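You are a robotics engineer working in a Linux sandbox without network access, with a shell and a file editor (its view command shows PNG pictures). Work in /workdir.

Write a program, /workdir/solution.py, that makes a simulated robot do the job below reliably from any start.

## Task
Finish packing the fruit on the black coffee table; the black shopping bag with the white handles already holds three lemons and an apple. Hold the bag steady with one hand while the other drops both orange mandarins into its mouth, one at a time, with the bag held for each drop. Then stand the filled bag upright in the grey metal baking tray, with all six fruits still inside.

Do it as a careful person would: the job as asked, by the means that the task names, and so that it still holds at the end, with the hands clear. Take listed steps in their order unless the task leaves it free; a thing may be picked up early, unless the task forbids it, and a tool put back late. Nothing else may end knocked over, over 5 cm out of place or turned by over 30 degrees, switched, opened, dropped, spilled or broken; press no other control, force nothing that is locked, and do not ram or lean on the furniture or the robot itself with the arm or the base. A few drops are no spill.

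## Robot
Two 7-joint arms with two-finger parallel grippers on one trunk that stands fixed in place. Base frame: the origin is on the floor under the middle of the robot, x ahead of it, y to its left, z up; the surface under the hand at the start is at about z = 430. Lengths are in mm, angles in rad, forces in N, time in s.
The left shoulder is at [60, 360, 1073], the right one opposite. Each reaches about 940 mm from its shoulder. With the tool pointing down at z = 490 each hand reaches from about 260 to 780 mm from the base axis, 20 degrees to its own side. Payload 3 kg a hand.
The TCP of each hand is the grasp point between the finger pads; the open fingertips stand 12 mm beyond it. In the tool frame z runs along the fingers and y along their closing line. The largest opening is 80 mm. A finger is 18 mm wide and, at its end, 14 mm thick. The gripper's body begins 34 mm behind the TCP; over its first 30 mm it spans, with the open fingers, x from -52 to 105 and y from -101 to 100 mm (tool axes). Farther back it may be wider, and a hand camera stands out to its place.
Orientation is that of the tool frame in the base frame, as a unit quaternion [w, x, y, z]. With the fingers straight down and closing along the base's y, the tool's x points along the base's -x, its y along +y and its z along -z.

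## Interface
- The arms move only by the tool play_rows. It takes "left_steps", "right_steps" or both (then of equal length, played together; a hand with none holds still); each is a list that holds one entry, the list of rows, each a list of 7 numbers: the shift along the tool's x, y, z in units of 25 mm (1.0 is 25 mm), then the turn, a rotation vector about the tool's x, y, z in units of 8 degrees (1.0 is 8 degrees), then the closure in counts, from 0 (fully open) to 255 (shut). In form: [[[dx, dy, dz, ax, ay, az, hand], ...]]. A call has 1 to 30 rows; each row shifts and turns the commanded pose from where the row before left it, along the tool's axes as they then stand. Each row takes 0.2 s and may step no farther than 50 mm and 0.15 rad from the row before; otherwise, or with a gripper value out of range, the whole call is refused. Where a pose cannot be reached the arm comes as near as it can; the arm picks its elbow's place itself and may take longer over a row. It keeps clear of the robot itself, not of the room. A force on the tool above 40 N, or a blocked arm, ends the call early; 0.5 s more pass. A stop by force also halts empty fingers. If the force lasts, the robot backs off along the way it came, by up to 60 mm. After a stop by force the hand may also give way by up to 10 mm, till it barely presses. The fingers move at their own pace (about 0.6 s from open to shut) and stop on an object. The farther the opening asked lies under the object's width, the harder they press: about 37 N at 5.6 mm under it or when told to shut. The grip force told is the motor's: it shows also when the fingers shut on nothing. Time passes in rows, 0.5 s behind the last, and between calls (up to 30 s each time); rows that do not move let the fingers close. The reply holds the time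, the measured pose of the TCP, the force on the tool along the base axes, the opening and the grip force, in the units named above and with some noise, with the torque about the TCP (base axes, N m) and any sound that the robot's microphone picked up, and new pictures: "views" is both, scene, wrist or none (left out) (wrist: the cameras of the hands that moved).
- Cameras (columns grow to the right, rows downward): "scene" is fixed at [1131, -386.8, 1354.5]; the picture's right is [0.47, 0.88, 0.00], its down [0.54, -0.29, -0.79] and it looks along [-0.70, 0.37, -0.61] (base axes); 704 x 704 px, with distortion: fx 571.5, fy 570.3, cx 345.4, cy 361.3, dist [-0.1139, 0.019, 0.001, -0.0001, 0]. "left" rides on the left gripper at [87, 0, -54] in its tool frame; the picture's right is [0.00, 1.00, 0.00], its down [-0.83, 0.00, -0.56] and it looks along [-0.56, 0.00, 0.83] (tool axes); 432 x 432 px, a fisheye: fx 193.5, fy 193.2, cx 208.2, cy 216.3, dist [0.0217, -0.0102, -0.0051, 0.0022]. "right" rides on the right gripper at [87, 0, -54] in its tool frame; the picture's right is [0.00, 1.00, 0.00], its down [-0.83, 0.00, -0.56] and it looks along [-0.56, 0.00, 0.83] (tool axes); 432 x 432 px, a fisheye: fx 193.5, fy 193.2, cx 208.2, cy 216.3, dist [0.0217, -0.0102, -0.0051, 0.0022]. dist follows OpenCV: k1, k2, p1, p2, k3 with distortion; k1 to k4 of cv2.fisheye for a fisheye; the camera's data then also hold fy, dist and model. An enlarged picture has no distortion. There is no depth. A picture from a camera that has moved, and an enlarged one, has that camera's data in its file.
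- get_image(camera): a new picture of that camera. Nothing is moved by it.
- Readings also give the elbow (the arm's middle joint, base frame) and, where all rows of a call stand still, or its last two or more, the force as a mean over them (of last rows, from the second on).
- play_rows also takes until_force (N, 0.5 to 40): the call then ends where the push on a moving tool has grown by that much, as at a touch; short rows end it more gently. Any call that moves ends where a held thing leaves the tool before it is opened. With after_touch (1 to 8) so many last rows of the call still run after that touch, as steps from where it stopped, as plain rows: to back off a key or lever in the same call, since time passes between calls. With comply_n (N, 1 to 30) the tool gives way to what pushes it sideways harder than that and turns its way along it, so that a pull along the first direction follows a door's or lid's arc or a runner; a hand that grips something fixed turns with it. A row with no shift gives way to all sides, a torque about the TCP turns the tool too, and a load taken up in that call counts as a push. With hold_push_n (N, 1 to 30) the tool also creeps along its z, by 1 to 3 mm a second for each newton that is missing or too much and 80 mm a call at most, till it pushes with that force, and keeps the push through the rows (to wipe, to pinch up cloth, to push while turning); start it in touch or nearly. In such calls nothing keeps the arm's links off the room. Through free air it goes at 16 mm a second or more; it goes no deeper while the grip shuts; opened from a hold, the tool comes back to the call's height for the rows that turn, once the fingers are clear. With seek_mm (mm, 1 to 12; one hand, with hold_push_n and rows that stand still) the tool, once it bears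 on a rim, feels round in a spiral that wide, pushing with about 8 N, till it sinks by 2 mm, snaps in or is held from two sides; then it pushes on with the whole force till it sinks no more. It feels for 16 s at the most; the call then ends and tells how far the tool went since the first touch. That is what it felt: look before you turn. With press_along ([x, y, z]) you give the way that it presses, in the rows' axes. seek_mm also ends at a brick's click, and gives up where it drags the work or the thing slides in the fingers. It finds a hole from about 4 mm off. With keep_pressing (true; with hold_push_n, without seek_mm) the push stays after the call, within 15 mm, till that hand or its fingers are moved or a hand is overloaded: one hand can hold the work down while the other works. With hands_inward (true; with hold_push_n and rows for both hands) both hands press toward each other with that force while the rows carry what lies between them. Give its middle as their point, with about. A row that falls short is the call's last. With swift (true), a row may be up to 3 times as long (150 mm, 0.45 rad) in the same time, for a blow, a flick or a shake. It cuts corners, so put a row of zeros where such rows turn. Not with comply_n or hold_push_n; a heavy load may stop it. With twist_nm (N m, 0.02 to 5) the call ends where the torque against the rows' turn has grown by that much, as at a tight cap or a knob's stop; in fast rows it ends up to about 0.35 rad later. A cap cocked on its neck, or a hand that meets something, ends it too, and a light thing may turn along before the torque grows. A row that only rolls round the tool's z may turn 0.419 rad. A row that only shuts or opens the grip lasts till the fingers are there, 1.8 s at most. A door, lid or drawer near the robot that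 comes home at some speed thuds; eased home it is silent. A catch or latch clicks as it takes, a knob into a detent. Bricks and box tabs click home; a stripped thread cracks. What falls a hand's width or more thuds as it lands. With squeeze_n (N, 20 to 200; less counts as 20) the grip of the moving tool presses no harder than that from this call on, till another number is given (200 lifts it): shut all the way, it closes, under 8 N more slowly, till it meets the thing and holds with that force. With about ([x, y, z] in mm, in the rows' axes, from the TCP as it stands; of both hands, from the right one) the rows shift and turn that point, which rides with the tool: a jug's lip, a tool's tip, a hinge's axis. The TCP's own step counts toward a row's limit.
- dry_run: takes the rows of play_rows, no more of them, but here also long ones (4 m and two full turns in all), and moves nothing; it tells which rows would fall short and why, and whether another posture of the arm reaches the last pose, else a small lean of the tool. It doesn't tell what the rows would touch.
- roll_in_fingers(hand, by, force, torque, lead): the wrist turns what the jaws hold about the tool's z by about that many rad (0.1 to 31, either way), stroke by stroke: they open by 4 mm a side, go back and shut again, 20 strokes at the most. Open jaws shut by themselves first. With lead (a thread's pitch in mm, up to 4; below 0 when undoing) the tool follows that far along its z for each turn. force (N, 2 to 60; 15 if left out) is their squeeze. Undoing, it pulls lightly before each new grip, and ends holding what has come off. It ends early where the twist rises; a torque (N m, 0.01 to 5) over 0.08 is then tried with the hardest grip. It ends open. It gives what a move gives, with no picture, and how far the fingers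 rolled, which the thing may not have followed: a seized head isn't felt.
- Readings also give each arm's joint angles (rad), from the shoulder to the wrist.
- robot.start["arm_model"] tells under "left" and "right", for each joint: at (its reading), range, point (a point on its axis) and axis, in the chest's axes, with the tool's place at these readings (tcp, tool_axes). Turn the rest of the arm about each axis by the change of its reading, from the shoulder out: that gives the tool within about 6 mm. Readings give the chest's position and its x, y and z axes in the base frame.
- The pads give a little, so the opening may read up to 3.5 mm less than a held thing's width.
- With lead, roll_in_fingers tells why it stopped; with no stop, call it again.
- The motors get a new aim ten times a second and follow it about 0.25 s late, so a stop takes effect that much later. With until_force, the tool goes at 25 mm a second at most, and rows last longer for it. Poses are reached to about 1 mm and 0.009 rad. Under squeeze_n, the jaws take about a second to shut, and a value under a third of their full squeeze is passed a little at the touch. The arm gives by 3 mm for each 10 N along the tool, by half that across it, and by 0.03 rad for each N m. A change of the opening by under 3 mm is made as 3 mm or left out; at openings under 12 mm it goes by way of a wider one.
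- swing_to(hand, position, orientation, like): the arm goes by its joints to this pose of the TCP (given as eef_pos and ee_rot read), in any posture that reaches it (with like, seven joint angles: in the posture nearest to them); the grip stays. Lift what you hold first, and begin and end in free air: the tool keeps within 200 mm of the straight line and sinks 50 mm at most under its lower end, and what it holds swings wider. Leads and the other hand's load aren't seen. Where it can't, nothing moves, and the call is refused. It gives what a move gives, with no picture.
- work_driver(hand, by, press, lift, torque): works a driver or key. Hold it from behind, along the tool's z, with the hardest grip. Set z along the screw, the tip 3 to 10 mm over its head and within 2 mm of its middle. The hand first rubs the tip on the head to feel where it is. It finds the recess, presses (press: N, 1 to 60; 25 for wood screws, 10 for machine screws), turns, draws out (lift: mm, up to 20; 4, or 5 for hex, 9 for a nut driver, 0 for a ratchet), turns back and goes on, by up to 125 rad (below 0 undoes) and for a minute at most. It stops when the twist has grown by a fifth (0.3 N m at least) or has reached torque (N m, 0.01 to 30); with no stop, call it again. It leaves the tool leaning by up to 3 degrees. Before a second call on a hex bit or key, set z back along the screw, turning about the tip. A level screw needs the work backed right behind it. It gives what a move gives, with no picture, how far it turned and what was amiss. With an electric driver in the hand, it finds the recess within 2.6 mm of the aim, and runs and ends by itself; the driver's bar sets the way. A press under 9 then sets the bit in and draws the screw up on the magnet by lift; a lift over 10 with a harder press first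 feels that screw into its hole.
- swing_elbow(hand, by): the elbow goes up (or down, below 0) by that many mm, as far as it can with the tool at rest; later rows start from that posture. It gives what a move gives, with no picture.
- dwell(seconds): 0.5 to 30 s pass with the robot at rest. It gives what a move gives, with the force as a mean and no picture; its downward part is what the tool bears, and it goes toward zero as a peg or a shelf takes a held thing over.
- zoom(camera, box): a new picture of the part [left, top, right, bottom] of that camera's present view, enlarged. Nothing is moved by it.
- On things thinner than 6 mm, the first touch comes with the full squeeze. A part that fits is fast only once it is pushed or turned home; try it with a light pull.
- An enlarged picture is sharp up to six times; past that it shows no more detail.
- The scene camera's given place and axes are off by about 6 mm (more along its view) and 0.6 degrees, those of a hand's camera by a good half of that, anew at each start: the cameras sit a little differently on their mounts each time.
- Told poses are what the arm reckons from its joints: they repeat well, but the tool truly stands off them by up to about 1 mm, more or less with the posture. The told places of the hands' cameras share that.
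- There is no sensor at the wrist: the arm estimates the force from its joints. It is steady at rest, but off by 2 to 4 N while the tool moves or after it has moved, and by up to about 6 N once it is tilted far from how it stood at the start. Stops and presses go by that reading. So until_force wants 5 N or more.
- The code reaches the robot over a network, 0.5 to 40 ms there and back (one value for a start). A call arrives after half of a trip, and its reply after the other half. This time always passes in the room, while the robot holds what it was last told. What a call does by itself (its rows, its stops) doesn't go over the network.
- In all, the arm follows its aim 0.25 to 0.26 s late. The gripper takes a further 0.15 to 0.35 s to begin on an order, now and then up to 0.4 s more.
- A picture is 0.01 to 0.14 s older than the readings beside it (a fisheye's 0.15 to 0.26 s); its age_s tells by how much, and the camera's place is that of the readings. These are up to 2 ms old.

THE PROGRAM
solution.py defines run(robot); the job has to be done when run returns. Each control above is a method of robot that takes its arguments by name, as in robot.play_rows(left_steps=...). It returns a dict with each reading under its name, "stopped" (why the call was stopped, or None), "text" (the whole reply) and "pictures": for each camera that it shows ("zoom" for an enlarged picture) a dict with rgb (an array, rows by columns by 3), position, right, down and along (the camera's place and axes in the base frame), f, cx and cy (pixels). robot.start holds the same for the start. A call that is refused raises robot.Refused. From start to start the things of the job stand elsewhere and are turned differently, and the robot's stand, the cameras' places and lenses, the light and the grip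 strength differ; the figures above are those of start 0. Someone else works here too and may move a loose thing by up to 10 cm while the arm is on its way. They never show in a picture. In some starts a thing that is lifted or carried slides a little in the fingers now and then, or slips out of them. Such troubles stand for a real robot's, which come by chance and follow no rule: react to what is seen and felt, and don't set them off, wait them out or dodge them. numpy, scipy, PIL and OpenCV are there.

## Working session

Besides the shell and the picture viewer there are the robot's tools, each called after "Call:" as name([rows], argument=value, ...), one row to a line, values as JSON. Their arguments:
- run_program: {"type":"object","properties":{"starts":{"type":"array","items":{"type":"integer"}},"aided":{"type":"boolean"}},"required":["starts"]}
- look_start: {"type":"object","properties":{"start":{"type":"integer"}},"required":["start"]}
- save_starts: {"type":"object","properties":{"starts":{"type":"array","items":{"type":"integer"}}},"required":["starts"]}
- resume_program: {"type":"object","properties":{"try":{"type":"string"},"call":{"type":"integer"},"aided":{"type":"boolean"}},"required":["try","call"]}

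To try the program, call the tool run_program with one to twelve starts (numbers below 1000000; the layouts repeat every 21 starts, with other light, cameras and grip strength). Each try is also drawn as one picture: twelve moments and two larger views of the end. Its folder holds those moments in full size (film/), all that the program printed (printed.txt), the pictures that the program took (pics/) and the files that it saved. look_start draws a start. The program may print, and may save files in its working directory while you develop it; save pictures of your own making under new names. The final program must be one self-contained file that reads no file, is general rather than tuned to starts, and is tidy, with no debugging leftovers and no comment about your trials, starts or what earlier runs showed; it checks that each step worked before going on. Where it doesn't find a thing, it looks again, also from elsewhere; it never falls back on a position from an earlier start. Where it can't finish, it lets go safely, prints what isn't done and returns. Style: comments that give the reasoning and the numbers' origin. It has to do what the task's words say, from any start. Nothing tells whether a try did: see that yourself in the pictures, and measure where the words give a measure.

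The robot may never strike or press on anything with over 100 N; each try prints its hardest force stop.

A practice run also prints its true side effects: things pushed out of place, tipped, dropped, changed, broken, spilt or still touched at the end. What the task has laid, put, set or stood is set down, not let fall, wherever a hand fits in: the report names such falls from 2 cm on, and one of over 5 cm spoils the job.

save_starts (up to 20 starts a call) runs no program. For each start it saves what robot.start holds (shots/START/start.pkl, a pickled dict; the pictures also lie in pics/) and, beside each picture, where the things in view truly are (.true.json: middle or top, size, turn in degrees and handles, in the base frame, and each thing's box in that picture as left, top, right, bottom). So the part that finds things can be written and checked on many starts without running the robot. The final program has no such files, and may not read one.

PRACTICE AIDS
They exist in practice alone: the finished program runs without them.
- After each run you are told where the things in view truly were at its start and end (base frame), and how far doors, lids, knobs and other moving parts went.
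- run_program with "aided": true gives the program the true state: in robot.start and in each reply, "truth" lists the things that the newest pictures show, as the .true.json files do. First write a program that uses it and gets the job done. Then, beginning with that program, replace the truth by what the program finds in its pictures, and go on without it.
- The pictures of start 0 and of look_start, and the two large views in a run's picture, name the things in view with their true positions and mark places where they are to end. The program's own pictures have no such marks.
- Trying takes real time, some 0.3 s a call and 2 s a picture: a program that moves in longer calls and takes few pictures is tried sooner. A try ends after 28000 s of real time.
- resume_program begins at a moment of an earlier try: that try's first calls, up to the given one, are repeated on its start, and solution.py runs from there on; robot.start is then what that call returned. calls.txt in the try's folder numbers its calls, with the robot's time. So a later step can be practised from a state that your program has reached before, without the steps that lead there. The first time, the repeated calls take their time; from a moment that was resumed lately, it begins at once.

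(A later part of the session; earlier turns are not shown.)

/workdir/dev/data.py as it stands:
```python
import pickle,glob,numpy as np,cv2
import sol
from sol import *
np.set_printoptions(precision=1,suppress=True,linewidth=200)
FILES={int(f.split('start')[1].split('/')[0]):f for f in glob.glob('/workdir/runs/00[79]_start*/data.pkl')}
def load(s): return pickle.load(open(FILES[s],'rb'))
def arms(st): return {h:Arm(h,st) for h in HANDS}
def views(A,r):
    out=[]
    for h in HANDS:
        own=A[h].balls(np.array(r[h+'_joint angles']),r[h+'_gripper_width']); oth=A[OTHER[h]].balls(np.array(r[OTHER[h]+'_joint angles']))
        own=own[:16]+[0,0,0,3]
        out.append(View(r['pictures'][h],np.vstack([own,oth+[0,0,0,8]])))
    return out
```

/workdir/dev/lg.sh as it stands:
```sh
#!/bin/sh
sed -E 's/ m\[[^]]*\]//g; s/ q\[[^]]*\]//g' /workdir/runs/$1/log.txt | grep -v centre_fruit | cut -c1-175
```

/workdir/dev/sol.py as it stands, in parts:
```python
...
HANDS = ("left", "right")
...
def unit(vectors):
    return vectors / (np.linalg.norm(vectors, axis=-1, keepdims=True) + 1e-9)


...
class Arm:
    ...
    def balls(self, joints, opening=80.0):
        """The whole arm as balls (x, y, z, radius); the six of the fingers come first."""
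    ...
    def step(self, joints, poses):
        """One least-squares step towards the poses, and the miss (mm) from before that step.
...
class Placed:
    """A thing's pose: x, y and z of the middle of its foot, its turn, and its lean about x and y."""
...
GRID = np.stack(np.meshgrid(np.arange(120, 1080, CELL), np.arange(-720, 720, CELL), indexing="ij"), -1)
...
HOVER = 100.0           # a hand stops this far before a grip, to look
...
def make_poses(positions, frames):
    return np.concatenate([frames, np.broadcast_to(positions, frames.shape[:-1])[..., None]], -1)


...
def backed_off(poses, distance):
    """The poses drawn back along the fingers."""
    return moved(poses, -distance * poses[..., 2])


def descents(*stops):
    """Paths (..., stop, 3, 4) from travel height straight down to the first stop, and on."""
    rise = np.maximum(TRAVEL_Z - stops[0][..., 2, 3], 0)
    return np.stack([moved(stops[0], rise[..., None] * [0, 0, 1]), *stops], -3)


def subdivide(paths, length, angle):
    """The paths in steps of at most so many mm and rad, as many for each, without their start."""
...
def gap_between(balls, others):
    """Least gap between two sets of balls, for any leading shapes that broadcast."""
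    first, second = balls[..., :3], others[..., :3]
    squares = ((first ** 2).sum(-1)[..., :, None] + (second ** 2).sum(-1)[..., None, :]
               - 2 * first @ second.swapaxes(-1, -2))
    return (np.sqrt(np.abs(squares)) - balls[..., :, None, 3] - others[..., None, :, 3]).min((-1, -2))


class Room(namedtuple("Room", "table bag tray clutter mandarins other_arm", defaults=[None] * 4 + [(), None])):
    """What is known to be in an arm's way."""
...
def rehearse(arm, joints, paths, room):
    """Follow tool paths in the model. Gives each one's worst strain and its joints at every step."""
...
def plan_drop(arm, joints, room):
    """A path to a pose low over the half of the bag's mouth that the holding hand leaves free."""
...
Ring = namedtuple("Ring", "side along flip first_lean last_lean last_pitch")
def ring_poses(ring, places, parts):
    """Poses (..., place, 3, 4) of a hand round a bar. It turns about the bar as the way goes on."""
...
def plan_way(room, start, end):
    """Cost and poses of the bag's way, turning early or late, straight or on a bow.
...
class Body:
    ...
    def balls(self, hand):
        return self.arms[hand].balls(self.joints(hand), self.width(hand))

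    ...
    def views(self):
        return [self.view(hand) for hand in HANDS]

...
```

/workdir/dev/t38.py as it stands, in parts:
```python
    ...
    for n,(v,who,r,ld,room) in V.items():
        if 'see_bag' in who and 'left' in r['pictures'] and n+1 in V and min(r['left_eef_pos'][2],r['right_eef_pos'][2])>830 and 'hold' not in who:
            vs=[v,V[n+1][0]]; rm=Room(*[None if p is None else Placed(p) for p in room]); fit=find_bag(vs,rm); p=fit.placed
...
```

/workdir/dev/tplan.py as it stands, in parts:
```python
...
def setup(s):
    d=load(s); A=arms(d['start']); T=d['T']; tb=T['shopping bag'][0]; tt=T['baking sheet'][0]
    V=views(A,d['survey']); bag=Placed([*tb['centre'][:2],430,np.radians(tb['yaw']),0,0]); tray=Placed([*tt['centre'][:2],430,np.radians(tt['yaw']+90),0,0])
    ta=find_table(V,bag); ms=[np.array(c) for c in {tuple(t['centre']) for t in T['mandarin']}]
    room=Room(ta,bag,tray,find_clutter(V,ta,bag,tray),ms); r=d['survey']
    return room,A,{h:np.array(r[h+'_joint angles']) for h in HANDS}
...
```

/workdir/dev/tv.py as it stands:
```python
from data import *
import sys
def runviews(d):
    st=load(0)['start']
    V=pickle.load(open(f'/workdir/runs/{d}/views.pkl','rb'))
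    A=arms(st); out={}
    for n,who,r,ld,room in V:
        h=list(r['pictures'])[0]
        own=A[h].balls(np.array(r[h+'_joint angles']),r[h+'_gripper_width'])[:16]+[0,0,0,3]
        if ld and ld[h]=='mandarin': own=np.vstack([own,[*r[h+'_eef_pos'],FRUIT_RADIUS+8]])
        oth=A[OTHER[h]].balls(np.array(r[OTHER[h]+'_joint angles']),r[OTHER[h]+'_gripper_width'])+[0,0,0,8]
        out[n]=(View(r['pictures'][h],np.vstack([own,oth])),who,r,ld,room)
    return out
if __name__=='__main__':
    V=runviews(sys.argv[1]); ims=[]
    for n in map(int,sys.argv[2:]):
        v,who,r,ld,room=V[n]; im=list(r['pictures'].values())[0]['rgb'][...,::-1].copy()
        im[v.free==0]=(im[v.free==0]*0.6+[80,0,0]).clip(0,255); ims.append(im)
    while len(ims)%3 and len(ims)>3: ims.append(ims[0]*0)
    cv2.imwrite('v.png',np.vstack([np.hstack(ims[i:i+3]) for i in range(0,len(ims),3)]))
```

Call:
run_program(starts=[75,81,76,80,82,67,69,78])

```text
start 75: the program ran to its end; ended at 206 s after 109 calls; force stops 0; side effects: none; picture: runs/021_start75/film.png
truly, at the start (base frame, mm): shopping bag middle [440.0, 224.0, 619.0], turned 0.0 degrees; mandarin middle [557.0, -32.0, 454.0], turned 23.0 degrees; mandarin middle [343.0, 23.0, 454.0], turned 52.0 degrees; baking sheet middle [568.0, -295.0, 439.0], turned 6.0 degrees
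truly, at the end (base frame, mm): shopping bag middle [572.0, -299.0, 623.0], turned 97.0 degrees; mandarin middle [593.0, -293.0, 462.0], turned -109.0 degrees; mandarin middle [581.0, -236.0, 465.0], turned 148.0 degrees; baking sheet middle [568.0, -295.0, 439.0], turned 6.0 degrees
Done: the bag stands in the tray with all its fruit.

start 81: the program ran to its end; ended at 207 s after 108 calls; force stops 0; side effects: none; picture: runs/021_start81/film.png
truly, at the start (base frame, mm): shopping bag middle [356.0, 230.0, 619.0], turned 0.0 degrees; mandarin middle [484.0, 36.0, 454.0], turned -155.0 degrees; mandarin middle [301.0, 41.0, 454.0], turned 51.0 degrees; baking sheet middle [505.0, -318.0, 439.0], turned 12.0 degrees
truly, at the end (base frame, mm): shopping bag middle [507.0, -324.0, 623.0], turned 102.0 degrees; mandarin middle [509.0, -254.0, 465.0], turned 109.0 degrees; mandarin middle [475.0, -358.0, 467.0], turned 134.0 degrees; baking sheet middle [505.0, -318.0, 439.0], turned 12.0 degrees
Done: the bag stands in the tray with all its fruit.

start 76: the program ran to its end; ended at 218 s after 107 calls; force stops 0; side effects: none; picture: runs/021_start76/film.png
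truly, at the start (base frame, mm): shopping bag middle [333.0, 230.0, 619.0], turned 0.0 degrees; mandarin middle [544.0, -25.0, 454.0], turned 64.0 degrees; mandarin middle [370.0, 36.0, 454.0], turned 0.0 degrees; baking sheet middle [457.0, -258.0, 439.0], turned 9.0 degrees
truly, at the end (base frame, mm): shopping bag middle [456.0, -260.0, 623.0], turned 98.0 degrees; mandarin middle [437.0, -201.0, 462.0], turned -12.0 degrees; mandarin middle [488.0, -286.0, 465.0], turned 76.0 degrees; baking sheet middle [457.0, -258.0, 439.0], turned 9.0 degrees
Done: the bag stands in the tray with all its fruit.

start 80: the program ran to its end; ended at 217 s after 111 calls; force stops 0; side effects: none; picture: runs/021_start80/film.png
truly, at the start (base frame, mm): shopping bag middle [395.0, 180.0, 619.0], turned 0.0 degrees; mandarin middle [588.0, 19.0, 454.0], turned -173.0 degrees; mandarin middle [353.0, -29.0, 454.0], turned -109.0 degrees; baking sheet middle [529.0, -365.0, 439.0], turned 15.0 degrees
truly, at the end (base frame, mm): shopping bag middle [526.0, -372.0, 623.0], turned 105.0 degrees; mandarin middle [512.0, -328.0, 462.0], turned 35.0 degrees; mandarin middle [508.0, -387.0, 466.0], turned -157.0 degrees; baking sheet middle [529.0, -365.0, 439.0], turned 15.0 degrees
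Setback: it found no way there; nothing moved
Done: the bag stands in the tray with all its fruit.

start 82: the program ran to its end; ended at 497 s after 326 calls; force stops 0; side effects: none; picture: runs/021_start82/film.png
truly, at the start (base frame, mm): shopping bag middle [399.0, 180.0, 619.0], turned 0.0 degrees; mandarin middle [546.0, 15.0, 454.0], turned -96.0 degrees; mandarin middle [359.0, -29.0, 454.0], turned 54.0 degrees; baking sheet middle [565.0, -360.0, 439.0], turned 54.0 degrees
truly, at the end (base frame, mm): shopping bag middle [568.0, -336.0, 623.0], turned -35.0 degrees; mandarin middle [633.0, -331.0, 465.0], turned -26.0 degrees; mandarin middle [614.0, -386.0, 466.0], turned -57.0 degrees; baking sheet middle [565.0, -360.0, 439.0], turned 54.0 degrees
Setback: the left hand fell short
Setback: the bag is no longer where it was
Setback: the arms cannot carry the bag to the tray
Setback: the arms cannot carry the bag to the tray
Setback: the arms cannot carry the bag to the tray
Setback: the arms cannot carry the bag to the tray
Setback: the arms cannot carry the bag to the tray
Setback: the arms cannot carry the bag to the tray
Setback: the arms cannot carry the bag to the tray
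Setback: the arms cannot carry the bag to the tray
Setback: the arms cannot carry the bag to the tray
Not done: the bag has not been seen to stand upright in the tray.

start 67: the program ran to its end; ended at 190 s after 107 calls; force stops 0; side effects: none; picture: runs/021_start67/film.png
truly, at the start (base frame, mm): shopping bag middle [472.0, 130.0, 619.0], turned 0.0 degrees; mandarin middle [631.0, -81.0, 454.0], turned 61.0 degrees; mandarin middle [496.0, -81.0, 454.0], turned 138.0 degrees; baking sheet middle [445.0, -297.0, 439.0], turned -1.0 degrees
truly, at the end (base frame, mm): shopping bag middle [449.0, -292.0, 623.0], turned 89.0 degrees; mandarin middle [475.0, -362.0, 466.0], turned 44.0 degrees; mandarin middle [438.0, -321.0, 465.0], turned 74.0 degrees; baking sheet middle [445.0, -297.0, 439.0], turned -1.0 degrees
Done: the bag stands in the tray with all its fruit.

start 69: the program ran to its end; ended at 198 s after 107 calls; force stops 0; side effects: none; picture: runs/021_start69/film.png
truly, at the start (base frame, mm): shopping bag middle [440.0, 294.0, 619.0], turned 0.0 degrees; mandarin middle [580.0, 54.0, 454.0], turned 0.0 degrees; mandarin middle [359.0, 94.0, 454.0], turned -18.0 degrees; baking sheet middle [574.0, -137.0, 439.0], turned 174.0 degrees
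truly, at the end (base frame, mm): shopping bag middle [582.0, -139.0, 623.0], turned 87.0 degrees; mandarin middle [539.0, -137.0, 466.0], turned -86.0 degrees; mandarin middle [605.0, -92.0, 462.0], turned -89.0 degrees; baking sheet middle [574.0, -137.0, 439.0], turned 174.0 degrees
Done: the bag stands in the tray with all its fruit.

start 78: the program ran to its end; ended at 243 s after 122 calls; force stops 0; side effects: none; picture: runs/021_start78/film.png
truly, at the start (base frame, mm): shopping bag middle [440.0, 299.0, 619.0], turned 0.0 degrees; mandarin middle [586.0, 106.0, 454.0], turned -6.0 degrees; mandarin middle [346.0, 92.0, 454.0], turned 54.0 degrees; baking sheet middle [607.0, -213.0, 439.0], turned 2.0 degrees
truly, at the end (base frame, mm): shopping bag middle [613.0, -212.0, 623.0], turned 92.0 degrees; mandarin middle [624.0, -143.0, 466.0], turned -23.0 degrees; mandarin middle [601.0, -241.0, 462.0], turned 38.0 degrees; baking sheet middle [607.0, -213.0, 439.0], turned 2.0 degrees
Done: the bag stands in the tray with all its fruit.
```

```bash
cd /workdir/dev; sed -E 's/ m\[[^]]*\]//g' ../runs/021_start82/log.txt | grep -v "centre_fruit\|get_i" | sed -n '/plan_carry/,$p' | head -64 | cut -c1-250; echo; grep -n -B9 -A12 REFUSED ../runs/021_start80/log.txt | grep -v get_i | cut -c1-190
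```

```text
     plan_carry (7.4, [569.0, -359.3, 434.0, -36.4, 0.0], [[1.0, -19.5, 0.0, 30.0, 30.0, -9.0], [-1.0, 28.5, 0.0, 15.0, 30.0, 0.0]])
64 t137 swing enter<stand_in_tray<advance  | l [383, 351, 930] w79.8 F[0, 0, 0] dq0.02 dp0.5 q[-0.13, -0.36, -0.05, 2.87, 0.68, 0.86, -0.68] 
65 t138 play_ enter<stand_in_tray<advance  | l [383, 350, 870] w79.8 F[-1, 0, 1] 
66 t140 swing enter<stand_in_tray<advance  | r [434, 35, 930] w80.0 F[1, 0, 1] dq0.05 dp0.5 q[0.9, 0.14, -0.1, 2.35, 0.42, 0.5, 0.44] 
67 t141 play_ enter<stand_in_tray<advance  | r [434, 34, 878] w80.0 F[-2, -2, 1] 
     find_bag ([406.1, 183.7, 430.0, 0.4, 0.8], 1.0, 24)
     note_bag ([402.2, 182.7, 430.0, 0.4, 0.0], 27.2, [569.0, -359.3, 434.5, -36.4, 0.0])
70 t143 play_ approach<take_handles<stand_in_tray<advance  | l [382, 336, 845] w79.8 F[-1, 1, 0] | r [432, 42, 851] w80.0 F[-2, -1, 1] 
71 t147 play_ approach<take_handles<stand_in_tray<advance  | l [383, 300, 783] w79.8 F[-1, 2, 1] q[0.05, 0.2, 0.04, 2.76, 1.36, 0.52, -1.2] | r [434, 60, 782] w80.0 F[-2, -1, -1] q[0.82, 0.54, 0.06, 2.22, 0.65, 0.23, 0.23] 
     fruit_drift [0.77, 2.0, 2.0, 0.0, 1.0]
74 t153 play_ set_grip<take_handles<stand_in_tray<advance  | l [383, 300, 784] w0.6 F[-1, 2, 1] | r [434, 60, 782] w0.0 F[-2, -1, 1] 
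75 t155 play_ move_bag<hop<find_balance<stand_in_tray<adva  | l [382, 301, 811] w0.0 F[-1, 3, -6] | r [433, 61, 809] w0.6 F[-1, -3, -4] 
     fruit_drift [0.96, -16.0, 2.0, -5.0, 0.0]
78 t159 play_ set_down<hop<find_balance<stand_in_tray<adva  | l [383, 300, 784] w0.0 F[0, 1, 0] q[0.05, 0.19, 0.05, 2.77, 1.36, 0.52, -1.2] | r [433, 61, 784] w0.0 F[-1, -1, 0] q[0.81, 0.53, 0.07, 2.23, 0.65, 0.22, 0.22] 
     fruit_drift [0.95, -6.0, 0.0, 0.0, 2.0]
81 t161 play_ move_bag<hop<find_balance<stand_in_tray<adva  | l [383, 300, 811] w0.0 F[-1, 3, -6] | r [432, 61, 808] w0.6 F[-2, -4, -5] 
     fruit_drift [0.94, -14.0, 2.0, -5.0, 0.0]
84 t164 play_ set_down<hop<find_balance<stand_in_tray<adva  | l [383, 300, 786] w0.0 F[0, 1, 0] q[0.05, 0.19, 0.05, 2.77, 1.42, 0.51, -1.21] | r [432, 61, 784] w0.0 F[0, -1, 1] q[0.8, 0.53, 0.08, 2.23, 0.63, 0.24, 0.2] 
     fruit_drift [0.95, -6.0, 0.0, 0.0, 1.0]
87 t167 play_ move_bag<hop<find_balance<stand_in_tray<adva  | l [383, 300, 811] w0.0 F[-1, 3, -6] | r [431, 62, 809] w0.3 F[0, -3, -5] 
     fruit_drift [0.98, -10.0, 2.0, -5.0, 0.0]
90 t170 play_ set_down<hop<find_balance<stand_in_tray<adva  | l [384, 299, 785] w0.0 F[-1, 1, 0] q[0.05, 0.19, 0.05, 2.77, 1.41, 0.51, -1.19] | r [431, 62, 784] w0.0 F[1, -3, 0] q[0.79, 0.53, 0.09, 2.22, 0.62, 0.25, 0.19] 
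     fruit_drift [0.93, -2.0, -2.0, 0.0, 1.0]
93 t173 play_ move_bag<stand_in_tray<advance  | l [383, 300, 816] w0.0 F[-1, 1, -6] | r [432, 62, 814] w0.3 F[-1, -2, -4] 
     fruit_drift [0.93, -2.0, 2.0, -5.0, 1.0]
96 t178 play_ move_bag<stand_in_tray<advance  | l [453, 160, 818] w0.0 F[0, 6, -5] | r [456, -81, 816] w0.9 F[-4, -5, -5] 
97 t182 play_ move_bag<stand_in_tray<advance  | l [516, 24, 817] w0.0 F[1, 8, -5] | r [476, -214, 816] w0.0 F[-2, -6, -4] 
     fruit_drift [0.72, 0.0, 4.0, 0.0, 1.0]
100 t188 play_ move_bag<stand_in_tray<advance  | l [582, -124, 816] w0.0 F[1, 8, -5] | r [498, -348, 816] w0.0 F[-4, -7, -4] 
101 t191 play_ move_bag<stand_in_tray<advance  | l [637, -257, 818] w0.0 F[2, 4, -4] | r [522, -464, 818] w0.0 F[-5, -4, -4] SHORT row 16: the arm is stretched; short by 5.0 mm and 0.0 rad) 
SETBACK the left hand fell short
102 t194 play_ set_down<recover<advance  | l [637, -255, 799] w0.0 F[1, 3, -3] q[0.61, 1.47, 0.43, 0.51, 0.11, 1.0, -0.02] | r [522, -462, 794] w0.0 F[-2, -2, 0] q[-0.21, 0.37, -0.06, 2.42, 1.3, 0.52, -0.84] SHORT (row 8: the arm is stretched; short 
103 t195 play_ set_down<recover<advance  | l [636, -255, 793] w0.0 F[1, 3, 0] q[0.58, 1.48, 0.5, 0.52, 0.03, 0.99, -0.01] | r [522, -464, 789] w0.0 F[-2, 0, 0] q[-0.21, 0.39, -0.05, 2.41, 1.31, 0.52, -0.86] SHORT (row 4: the arm is stretched; short b
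104 t197 play_ set_grip<release<recover<advance  | l [635, -256, 791] w79.8 F[0, 1, 0] | r [522, -464, 789] w80.0 F[-1, 1, 0] 
105 t199 play_ release<recover<advance  | l [651, -205, 878] w79.8 F[0, 0, -1] | r [493, -503, 875] w80.0 F[-3, 0, -1] 
     find_bag ([569.9, -336.7, 433.8, -35.1, 0.5], 0.96, 24)
SETBACK the bag is no longer where it was
108 t200 play_ retreat<recover<advance  | l [652, -206, 931] w79.8 F[0, 1, -2] | r [493, -504, 930] w80.0 F[-1, -1, -1] 
109 t203 swing enter<go_aside<park<looks<survey<advance  | l [565, 289, 1008] w79.8 F[1, 1, 0] dq0.02 dp0.7 q[0.07, 0.29, 0.04, 1.8, 0.05, 1.6, 0.11] 
110 t205 swing enter<go_aside<park<looks<survey<advance  | r [565, -290, 1008] w80.0 F[-2, -3, 0] dq0.01 dp0.6 q[0.08, 0.3, 0.04, 1.8, 0.05, 1.6, 0.11] 
     find_bag ([565.3, -340.0, 435.1, -35.8, 1.1], 0.96, 24)
     note_bag ([568.1, -334.9, 434.0, -35.6, 0.0], 28.1, [569.0, -359.3, 434.5, -36.4, 0.0])
     find_tray ([568.1, -360.4, 430.0, -37.1, 0.0], 1.0, 2)
     find_mandarins []
113 t207 swing enter<look_from<look_into_bag<advance  | r [613, -335, 930] w80.0 F[-2, -2, -1] dq0.01 dp0.5 q[0.03, 0.52, 0.0, 1.67, 0.02, 1.52, 0.03] 
114 t208 play_ enter<look_from<look_into_bag<advance  | r [614, -335, 844] w80.0 F[-1, -2, -1] 
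116 t210 play_ retreat<look_from<look_into_bag<advance  | r [612, -335, 930] w80.0 F[-1, -5, -2] 
117 t211 swing enter<go_aside<park<look_into_bag<advance  | r [565, -290, 1008] w80.0 F[0, -3, 0] dq0.01 dp0.5 q[0.08, 0.29, 0.04, 1.81, 0.05, 1.6, 0.11] 
     find_bag ([570.4, -332.9, 435.2, -35.7, 0.3], 0.96, 24)
     note_bag ([570.6, -334.3, 434.0, -35.8, 0.0], 31.5, [569.0, -359.3, 434.5, -36.4, 0.0])
     count_fruit 6
118 t214 swing enter<look_from<measure_tray<stand_in_tray<a  | r [729, -97, 930] w80.0 F[-1, -1, 0] dq0.03 dp0.4 q[0.69, 0.9, -0.31, 1.11, -0.26, 1.42, -1.03] 
119 t215 play_ enter<look_from<measure_tray<stand_in_tray<a  | r [729, -96, 813] w80.0 F[0, -2, 0] 
121 t217 play_ retreat<look_from<measure_tray<stand_in_tray  | r [729, -98, 930] w80.0 F[-1, -1, 0] 
122 t219 swing enter<look_from<measure_tray<stand_in_tray<a  | r [754, -451, 930] w80.0 F[-1, -2, -1] dq0.04 dp0.9 q[0.32, 0.67, -0.42, 1.59, -0.37, 0.96, -1.36] 
123 t220 play_ enter<look_from<measure_tray<stand_in_tray<a  | r [754, -450, 813] w80.0 F[-1, -3, 1] 
125 t222 play_ retreat<look_from<measure_tray<stand_in_tray  | r [753, -451, 930] w80.0 F[0, -2, 1] 
126 t224 swing enter<look_from<measure_tray<stand_in_tray<a  | r [454, -577, 930] w80.0 F[-2, -1, 1] dq0.01 dp0.6 q[-0.23, 0.2, -0.2, 2.17, -0.19, 1.29, -0.32] 
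127 t225 play_ enter<look_from<measure_tray<stand_in_tray<a  | r [455, -576, 813] w80.0 F[-3, -3, 0] 
129 t227 play_ retreat<look_from<measure_tray<stand_in_tray  | r [454, -576, 930] w80.0 F[0, -2, -2] 
130 t229 swing enter<look_from<measure_tray<stand_in_tray<a  | r [416, -191, 930] w80.0 F[-2, -4, 1] dq0.07 dp0.2 q[0.57, 0.07, -0.06, 2.34, -0.15, 1.27, -0.19] 
131 t230 play_ enter<look_from<measure_tray<stand_in_tray<a  | r [415, -191, 813] w80.0 F[-2, -2, 0] 
133 t232 play_ retreat<look_from<measure_tray<stand_in_tray  | r [415, -192, 930] w80.0 F[-1, -3, 1] 
     find_tray ([564.5, -362.5, 430.2, -35.9, 0.0], 0.9, 21)

39-     centre_fruit [585.1, 18.9]
40-17 t32 play_ approach<pick<pack<advance  | r [598, -16, 517] w80.0 F[0, -1, 1] 
41-18 t36 play_ approach<pick<pack<advance  | r [584, 19, 458] w80.0 F[-1, 0, 0] q[0.3, 1.71, 0.36, 1.02, 0.43, 0.48, 1.12] 
43-     centre_fruit [587.3, 18.4]
44-20 t38 play_ set_grip<pick<pack<advance  | r [584, 19, 457] w54.2 F[-1, 0, 0] 
45-21 t43 play_ retreat<pick<pack<advance  | r [600, -30, 931] w54.2 F[-1, 0, -1] 
46-     plan_drop (8.8, [-42.0, -50.0, 401.0])
47:22 swing_to enter<act<drop<pack<advance REFUSED it found no way there; nothing moved
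48-23 t49 swing enter<go_aside<park<looks<survey<advance  | r [565, -290, 1008] w54.2 F[0, 1, 0] dq0.02 dp0.7 q[0.07, 0.29, 0.04, 1.8, 0.05, 1.6, 0.11] 
50-     find_tray ([522.6, -367.3, 430.5, -74.6, 0.0], 1.0, 27)
51-     centre_fruit [346.9, -27.8]
52-     centre_fruit None
53-     find_mandarins [[347.0, -28.0]]
54-     plan_pick (1.2, [-47.0, -208.0, 27.0])
55-     plan_drop (6.3, [-42.0, -25.0, 371.0])
56-25 t54 swing enter<act<drop<pack<advance  | r [328, 108, 930] w54.2 F[1, -1, -2] dq0.04 dp0.1 q[0.91, 0.13, 0.17, 2.6, 0.13, -0.17, -0.03] 
57-26 t55 play_ enter<act<drop<pack<advance  | r [328, 107, 884] w54.2 F[-1, 2, 0] 
58-27 t56 play_ approach<drop<pack<advance  | r [335, 122, 860] w54.2 F[-1, 0, 0] 
59-28 t60 play_ approach<drop<pack<advance  | r [354, 155, 802] w54.2 F[0, 0, 0] q[0.96, 0.61, 0.12, 2.33, 0.14, -0.38, -0.07] 
```

View /workdir/runs/021_start82/film.png

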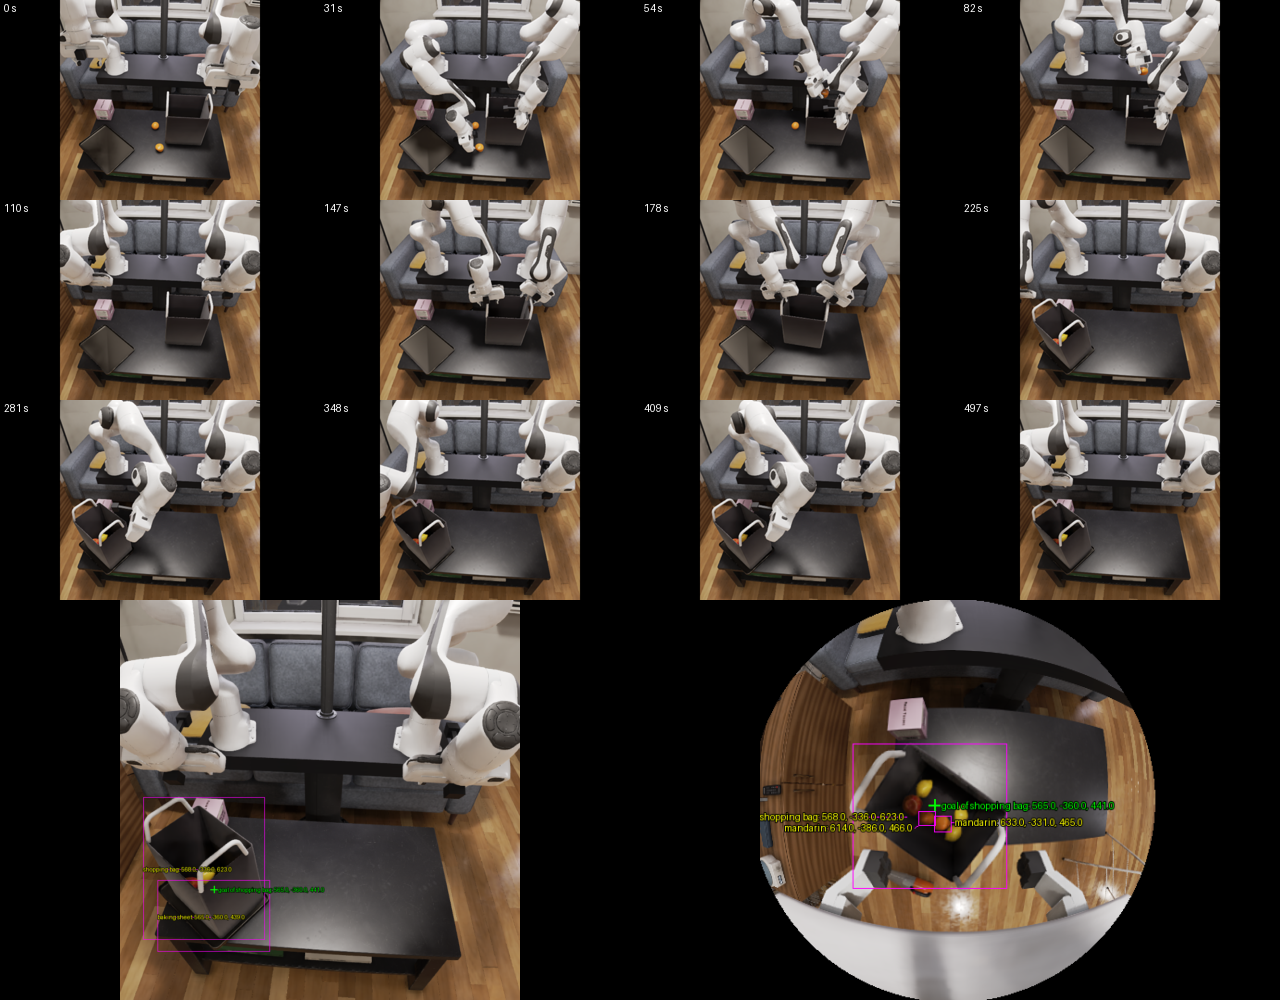

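```bash
cd /workdir/dev; cat > t44.py <<'E'
from tplan import *
room,A,Q=setup(19); room=room._replace(mandarins=[])
end=Placed([565,-360,434,np.radians(-36),0,0]); _,way=plan_way(room,room.bag,end)
q0=np.array([0.05, 0.2, 0.04, 2.76, 1.36, 0.52, -1.2])
np.set_printoptions(precision=2)
for along in (-19.5,5,20):
    print('along',along)
    for lean in (0,15,30,45,60):
        out=[]
        for pitch in (-27,-18,-9,0,9):
            ring=Ring(1,np.array(along),0,np.array(30.),lean,pitch)
            poses=ring_poses(ring,[room.bag,*way,end],np.r_[0,np.linspace(0,1,len(way)),1])
            q=q0[None]
            for p in subdivide(poses,20,.1):
                for _ in range(6): q,m=A['left'].step(q,p[None])
            out.append('%.2f/%.1f'%(q[0,3],m[0]))
        print('  lean',lean,out)
E
python3 t44.py; grep -h "plan_carry" ../runs/0{19,21}_start*/log.txt | grep -v None | cut -c1-150; grep -c SHORT ../runs/0{18,19,20,21}_start*/log.txt | grep -v ":0"
```

```text
along -19.5
  lean 0 ['1.12/0.0', '0.97/0.0', '0.58/0.0', '0.13/26.9', '0.60/64.6']
  lean 15 ['1.14/0.0', '1.01/0.0', '0.74/0.0', '0.56/30.2', '0.69/57.5']
  lean 30 ['1.12/0.0', '1.01/0.0', '0.77/0.0', '0.52/29.4', '0.10/56.5']
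  lean 45 ['1.09/0.0', '0.98/0.0', '0.72/0.0', '0.10/22.7', '0.92/64.8']
  lean 60 ['1.05/0.0', '0.91/0.0', '0.52/0.0', '0.73/40.1', '0.75/92.6']
along 5
  lean 0 ['0.88/0.0', '0.40/1.2', '0.34/35.0', '0.60/60.0', '0.10/78.7']
  lean 15 ['0.91/0.0', '0.67/0.0', '0.54/29.0', '0.92/46.1', '0.75/81.1']
  lean 30 ['0.91/0.0', '0.69/0.0', '0.19/15.6', '0.10/50.9', '0.60/97.8']
  lean 45 ['0.87/0.0', '0.63/0.0', '0.54/29.7', '0.10/60.7', '0.60/107.5']
  lean 60 ['0.81/0.0', '0.36/3.7', '0.60/120.1', '0.80/75.7', '0.23/116.0']
along 20
  lean 0 ['0.59/0.0', '0.52/27.0', '0.22/43.1', '0.60/74.7', '0.94/91.6']
  lean 15 ['0.69/0.0', '0.58/32.3', '0.10/35.5', '0.95/62.0', '0.60/104.7']
  lean 30 ['0.70/0.0', '0.45/20.6', '0.45/61.9', '0.20/74.5', '0.60/115.4']
  lean 45 ['0.65/0.0', '0.44/36.7', '0.60/113.9', '0.10/75.2', '0.10/112.6']
  lean 60 ['0.49/0.0', '0.71/18.8', '0.63/77.3', '0.88/86.4', '0.71/143.2']
     plan_carry (5.1, [582.6, -319.9, 434.0, -8.8, 0.0], [[1.0, 4.5, 0.0, 45.0, 30.0, 0.0], [-1.0, 4.5, 0.0, 15.0, 30.0, 0.0]])
     plan_carry (3.8, [602.0, -351.1, 434.0, 7.0, 0.0], [[1.0, 4.5, 0.0, 15.0, 30.0, 0.0], [-1.0, 4.5, 0.0, 30.0, 30.0, 0.0]])
     plan_carry (3.8, [543.7, -261.0, 434.0, 0.3, 0.0], [[1.0, 4.5, 0.0, 15.0, 30.0, 0.0], [-1.0, 4.5, 0.0, 15.0, 30.0, 0.0]])
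     plan_carry (3.8, [538.2, -206.8, 434.0, 0.5, 0.0], [[1.0, 4.5, 0.0, 30.0, 30.0, 0.0], [-1.0, 4.5, 0.0, 15.0, 30.0, 0.0]])
     plan_carry (3.8, [557.1, -259.7, 434.0, -0.0, 0.0], [[1.0, 4.5, 0.0, 15.0, 30.0, 0.0], [-1.0, 4.5, 0.0, 15.0, 30.0, 0.0]])
     plan_carry (5.8, [571.8, -294.3, 434.0, 95.9, 0.0], [[1.0, 4.5, 1.0, 0.0, 30.0, 9.0], [-1.0, 4.5, 0.0, 30.0, 15.0, 0.0]])
     plan_carry (3.8, [588.9, -206.2, 434.0, -15.3, 0.0], [[1.0, 4.5, 0.0, 30.0, 30.0, 0.0], [-1.0, 4.5, 0.0, 15.0, 30.0, 0.0]])
     plan_carry (3.9, [488.9, -192.9, 434.0, 0.3, 0.0], [[1.0, 4.5, 0.0, 30.0, 30.0, 0.0], [-1.0, 4.5, 0.0, 15.0, 30.0, 0.0]])
     plan_carry (4.7, [446.1, -298.6, 434.0, 88.7, 0.0], [[1.0, 4.5, 1.0, 0.0, 0.0, 0.0], [-1.0, 4.5, 0.0, 30.0, 30.0, 0.0]])
     plan_carry (5.1, [577.4, -135.3, 434.0, 84.1, 0.0], [[1.0, 4.5, 1.0, 0.0, 30.0, 0.0], [-1.0, 4.5, 0.0, 30.0, 15.0, 0.0]])
     plan_carry (5.9, [570.7, -295.2, 434.0, 96.4, 0.0], [[1.0, 4.5, 1.0, -15.0, 30.0, 0.0], [-1.0, 4.5, 0.0, 30.0, 0.0, 0.0]])
     plan_carry (11.0, [457.6, -259.3, 434.0, 98.3, 0.0], [[1.0, 28.5, 1.0, -30.0, 15.0, 0.0], [-1.0, -19.5, 0.0, 30.0, 30.0, 0.0]])
     plan_carry (5.6, [610.6, -211.4, 434.0, 92.7, 0.0], [[1.0, 4.5, 1.0, 0.0, 30.0, 0.0], [-1.0, 4.5, 0.0, 30.0, 0.0, 0.0]])
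     plan_carry (8.3, [529.8, -364.8, 434.0, 105.5, 0.0], [[1.0, 28.5, 1.0, -15.0, 15.0, 9.0], [-1.0, -19.5, 0.0, 30.0, 15.0, 0.0]])
     plan_carry (9.1, [508.3, -318.0, 434.0, 102.2, 0.0], [[1.0, 4.5, 1.0, -30.0, 15.0, 0.0], [-1.0, 4.5, 0.0, 30.0, 15.0, 0.0]])
     plan_carry (7.4, [569.0, -359.3, 434.0, -36.4, 0.0], [[1.0, -19.5, 0.0, 30.0, 30.0, -9.0], [-1.0, 28.5, 0.0, 15.0, 30.0, 0.0]])
../runs/021_start82/log.txt:3
```

```bash
cd /workdir/dev; cat > t45.py <<'E'
from tv import *
A=arms(load(0)['start'])
def report(h,J,top,R):
    q=J[h]+np.linspace(0,1,21)[:,None]*(top-J[h]); b=A[h].balls(q)
    tcp=(b[:,0,:3]+b[:,1,:3])/2; line=unit(tcp[-1]-tcp[0]); d=tcp-tcp[0]; dev=np.linalg.norm(d-np.outer(d@line,line),axis=1)
    print(h,'from',J[h].round(2),'to',top.round(2)); print(' gap',gap_between(b,R.other_arm).round(),'\n dev',dev.max().round(),'sink',(min(tcp[0,2],tcp[-1,2])-tcp[:,2].min()).round())
    e=b[-1]; o=R.other_arm; D=np.linalg.norm(e[:,None,:3]-o[None,:,:3],axis=-1)-e[:,None,3]-o[None,:,3]; print(np.unravel_index(D.argmin(),D.shape),len(e), e[:,:3][-6:].round())
np.set_printoptions(precision=2)
V=pickle.load(open('/workdir/runs/021_start80/views.pkl','rb'))
n,who,r,ld,room=[v for v in V if v[0]==19][0]
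J={h:np.array(r[h+'_joint angles']) for h in HANDS}
w,*xyz=r['right_ee_rot']; P=make_poses(np.array(r['right_eef_pos']),Rotation.from_quat([*xyz,w]).as_matrix())
path=np.concatenate([P[None],descents(backed_off(P,HOVER))[::-1]])
J['right']=rehearse(A['right'],J['right'][None],path[None],Room())[1][0,-1]
R=Room(Placed(room[0]),Placed(room[1]),Placed(room[2]),np.full(GRID.shape[:2],400.),[],A['left'].balls(J['left'],3))
p=plan_drop(A['right'],J['right'],R); print(p.cost,p.path[:,:,3]); report('right',J,p.top,R)
E
python3 t45.py; grep -h "plan_drop" ../runs/021_start80/log.txt; sed -n '/^22 /,/^60 /p' ../runs/021_start80/log.txt | grep "drop<" | grep -v get_i | cut -c1-170;  ./lg.sh 021_start78 | grep -v "get_i" | sed -n '/plan_carry/,$p' | cut -c1-140 | grep "drift\|_bag\|set_down"
```

```text
8.8327779066347 [[327.2   82.48 930.  ]
 [327.2   82.48 914.65]
 [353.67 130.45 831.  ]]
right from [0.02 0.45 0.45 1.94 0.52 0.8  1.32] to [ 0.85  0.09  0.12  2.66 -0.23 -0.2  -0.28]
 gap [189. 167. 149. 133. 120. 111. 105. 102.  95.  74.  55.  40.  30.  27.  31.  41.  51.  58.  62.  68.  63.] 
 dev 28.0 sink 26.0
(np.int64(0), np.int64(33)) 35 [[ 184. -184. 1343.]
 [ 201. -159. 1268.]
 [ 169. -118. 1200.]
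 [ 152.  -81. 1128.]
 [ 176.  -57. 1049.]
 [ 248.  -86. 1055.]]
     plan_drop (2.8, [42.0, -0.0, 401.0])
     plan_drop (5.7, [-42.0, -25.0, 371.0])
     plan_drop (2.8, [42.0, -0.0, 401.0])
     plan_drop (5.7, [-42.0, -25.0, 371.0])
     plan_drop (8.8, [-42.0, -50.0, 401.0])
     plan_drop (6.3, [-42.0, -25.0, 371.0])
     plan_drop (3.6, [-42.0, -25.0, 346.0])
22 swing_to enter<act<drop<pack<advance REFUSED it found no way there; nothing moved
25 t54 swing enter<act<drop<pack<advance  | r [328, 108, 930] w54.2 F[1, -1, -2] dq0.04 dp0.1 q[0.91, 0.13, 0.17, 2.6, 0.13, -0.17, -0.03] 
26 t55 play_ enter<act<drop<pack<advance  | r [328, 107, 884] w54.2 F[-1, 2, 0] 
27 t56 play_ approach<drop<pack<advance  | r [335, 122, 860] w54.2 F[-1, 0, 0] 
28 t60 play_ approach<drop<pack<advance  | r [354, 155, 802] w54.2 F[0, 0, 0] q[0.96, 0.61, 0.12, 2.33, 0.14, -0.38, -0.07] 
29 t61 play_ set_grip<drop<pack<advance  | r [354, 156, 801] w80.0 F[0, 0, 1] heard: thud 
30 t63 play_ retreat<drop<pack<advance  | r [328, 107, 929] w80.0 F[-3, 1, 0] 
40 t88 swing enter<act<drop<pack<advance  | r [304, 134, 930] w54.6 F[0, 1, -2] dq0.01 dp0.2 q[2.43, 0.44, -1.25, 2.48, -0.16, 0.13, 0.48] 
41 t89 play_ enter<act<drop<pack<advance  | r [304, 134, 860] w54.6 F[0, 0, 0] 
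42 t90 play_ approach<drop<pack<advance  | r [319, 140, 834] w54.6 F[0, 2, 0] 
43 t94 play_ approach<drop<pack<advance  | r [354, 155, 776] w54.6 F[-1, 0, -1] q[1.82, 0.82, -0.7, 2.26, -0.1, -0.15, 0.53] 
44 t96 play_ set_grip<drop<pack<advance  | r [354, 155, 776] w79.7 F[0, 0, 0] heard: thud 
45 t98 play_ retreat<drop<pack<advance  | r [304, 133, 930] w79.7 F[0, 0, -1] 
     find_bag ([460.2, 307.7, 428.1, -1.4, 3.1], 1.0, 24)
     note_bag ([441.1, 301.4, 430.0, -0.5, 0.0], 30.1, [610.6, -211.4, 431.4, -87.3, 0.0])
     fruit_drift [0.75, 0.0, -2.0, 0.0, 0.0]
89 t193 play_ move_bag<hop<find_balance<stand_in_tray<adva  | l [445, 429, 809] w0.0 F[2, 3, -3] | r [443, 183, 811] w0.0 F[-1, -4, -7] 
     fruit_drift [0.96, -8.0, -2.0, -5.0, 0.0]
92 t196 play_ set_down<hop<find_balance<stand_in_tray<adva  | l [446, 429, 783] w0.0 F[2, 0, 3] | r [443, 184, 785] w0.0 F[1, -1, -1] 
     fruit_drift [0.94, -2.0, -2.0, 0.0, 1.0]
95 t199 play_ move_bag<stand_in_tray<advance  | l [445, 430, 814] w0.0 F[2, 0, -4] | r [443, 183, 816] w0.0 F[0, -1, -6] 
     fruit_drift [0.94, 0.0, 0.0, -5.0, -1.0]
98 t204 play_ move_bag<stand_in_tray<advance  | l [438, 282, 815] w0.0 F[2, 0, -2] | r [538, 58, 815] w0.0 F[1, 1, -6] 
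99 t208 play_ move_bag<stand_in_tray<advance  | l [442, 136, 816] w0.0 F[1, 0, -2] | r [617, -36, 816] w0.0 F[1, 0, -7] 
     fruit_drift [0.81, -2.0, -2.0, -5.0, 0.0]
102 t213 play_ move_bag<stand_in_tray<advance  | l [458, -43, 816] w0.0 F[3, -2, -2] | r [690, -126, 815] w0.0 F[-2, 1, -6] 
103 t218 play_ move_bag<stand_in_tray<advance  | l [493, -207, 817] w0.0 F[3, -2, -2] | r [738, -202, 814] w0.0 F[-2, -1, -6] 
     fruit_drift [0.66, -2.0, -2.0, -10.0, -1.0]
106 t222 play_ set_down<stand_in_tray<advance  | l [492, -207, 789] w0.0 F[4, -1, 2] | r [739, -201, 787] w0.0 F[0, 2, -2] 
     fruit_drift [0.65, 2.0, -2.0, -5.0, -1.0]
     find_bag ([624.5, -212.2, 434.2, 91.7, 1.8], 0.88, 24)
     note_bag ([614.7, -203.4, 434.0, 92.6, 0.0], 34.2, [610.6, -211.4, 431.4, -87.3, 0.0])
118 t238 swing enter<look_from<look_into_bag<advance  | r [660, -203, 930] w79.9 F[0, -2, -3] dq0.01 dp0.6 
119 t239 play_ enter<look_from<look_into_bag<advance  | r [660, -204, 843] w79.9 F[0, 0, -1] 
121 t240 play_ retreat<look_from<look_into_bag<advance  | r [660, -204, 930] w79.9 F[-1, 1, -3] 
122 t243 swing enter<go_aside<park<look_into_bag<advance  | r [565, -290, 1007] w79.9 F[-1, 0, -2] dq0.02 dp1.0 
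     find_bag ([608.0, -218.9, 431.1, 92.4, 1.5], 1.0, 24)
```

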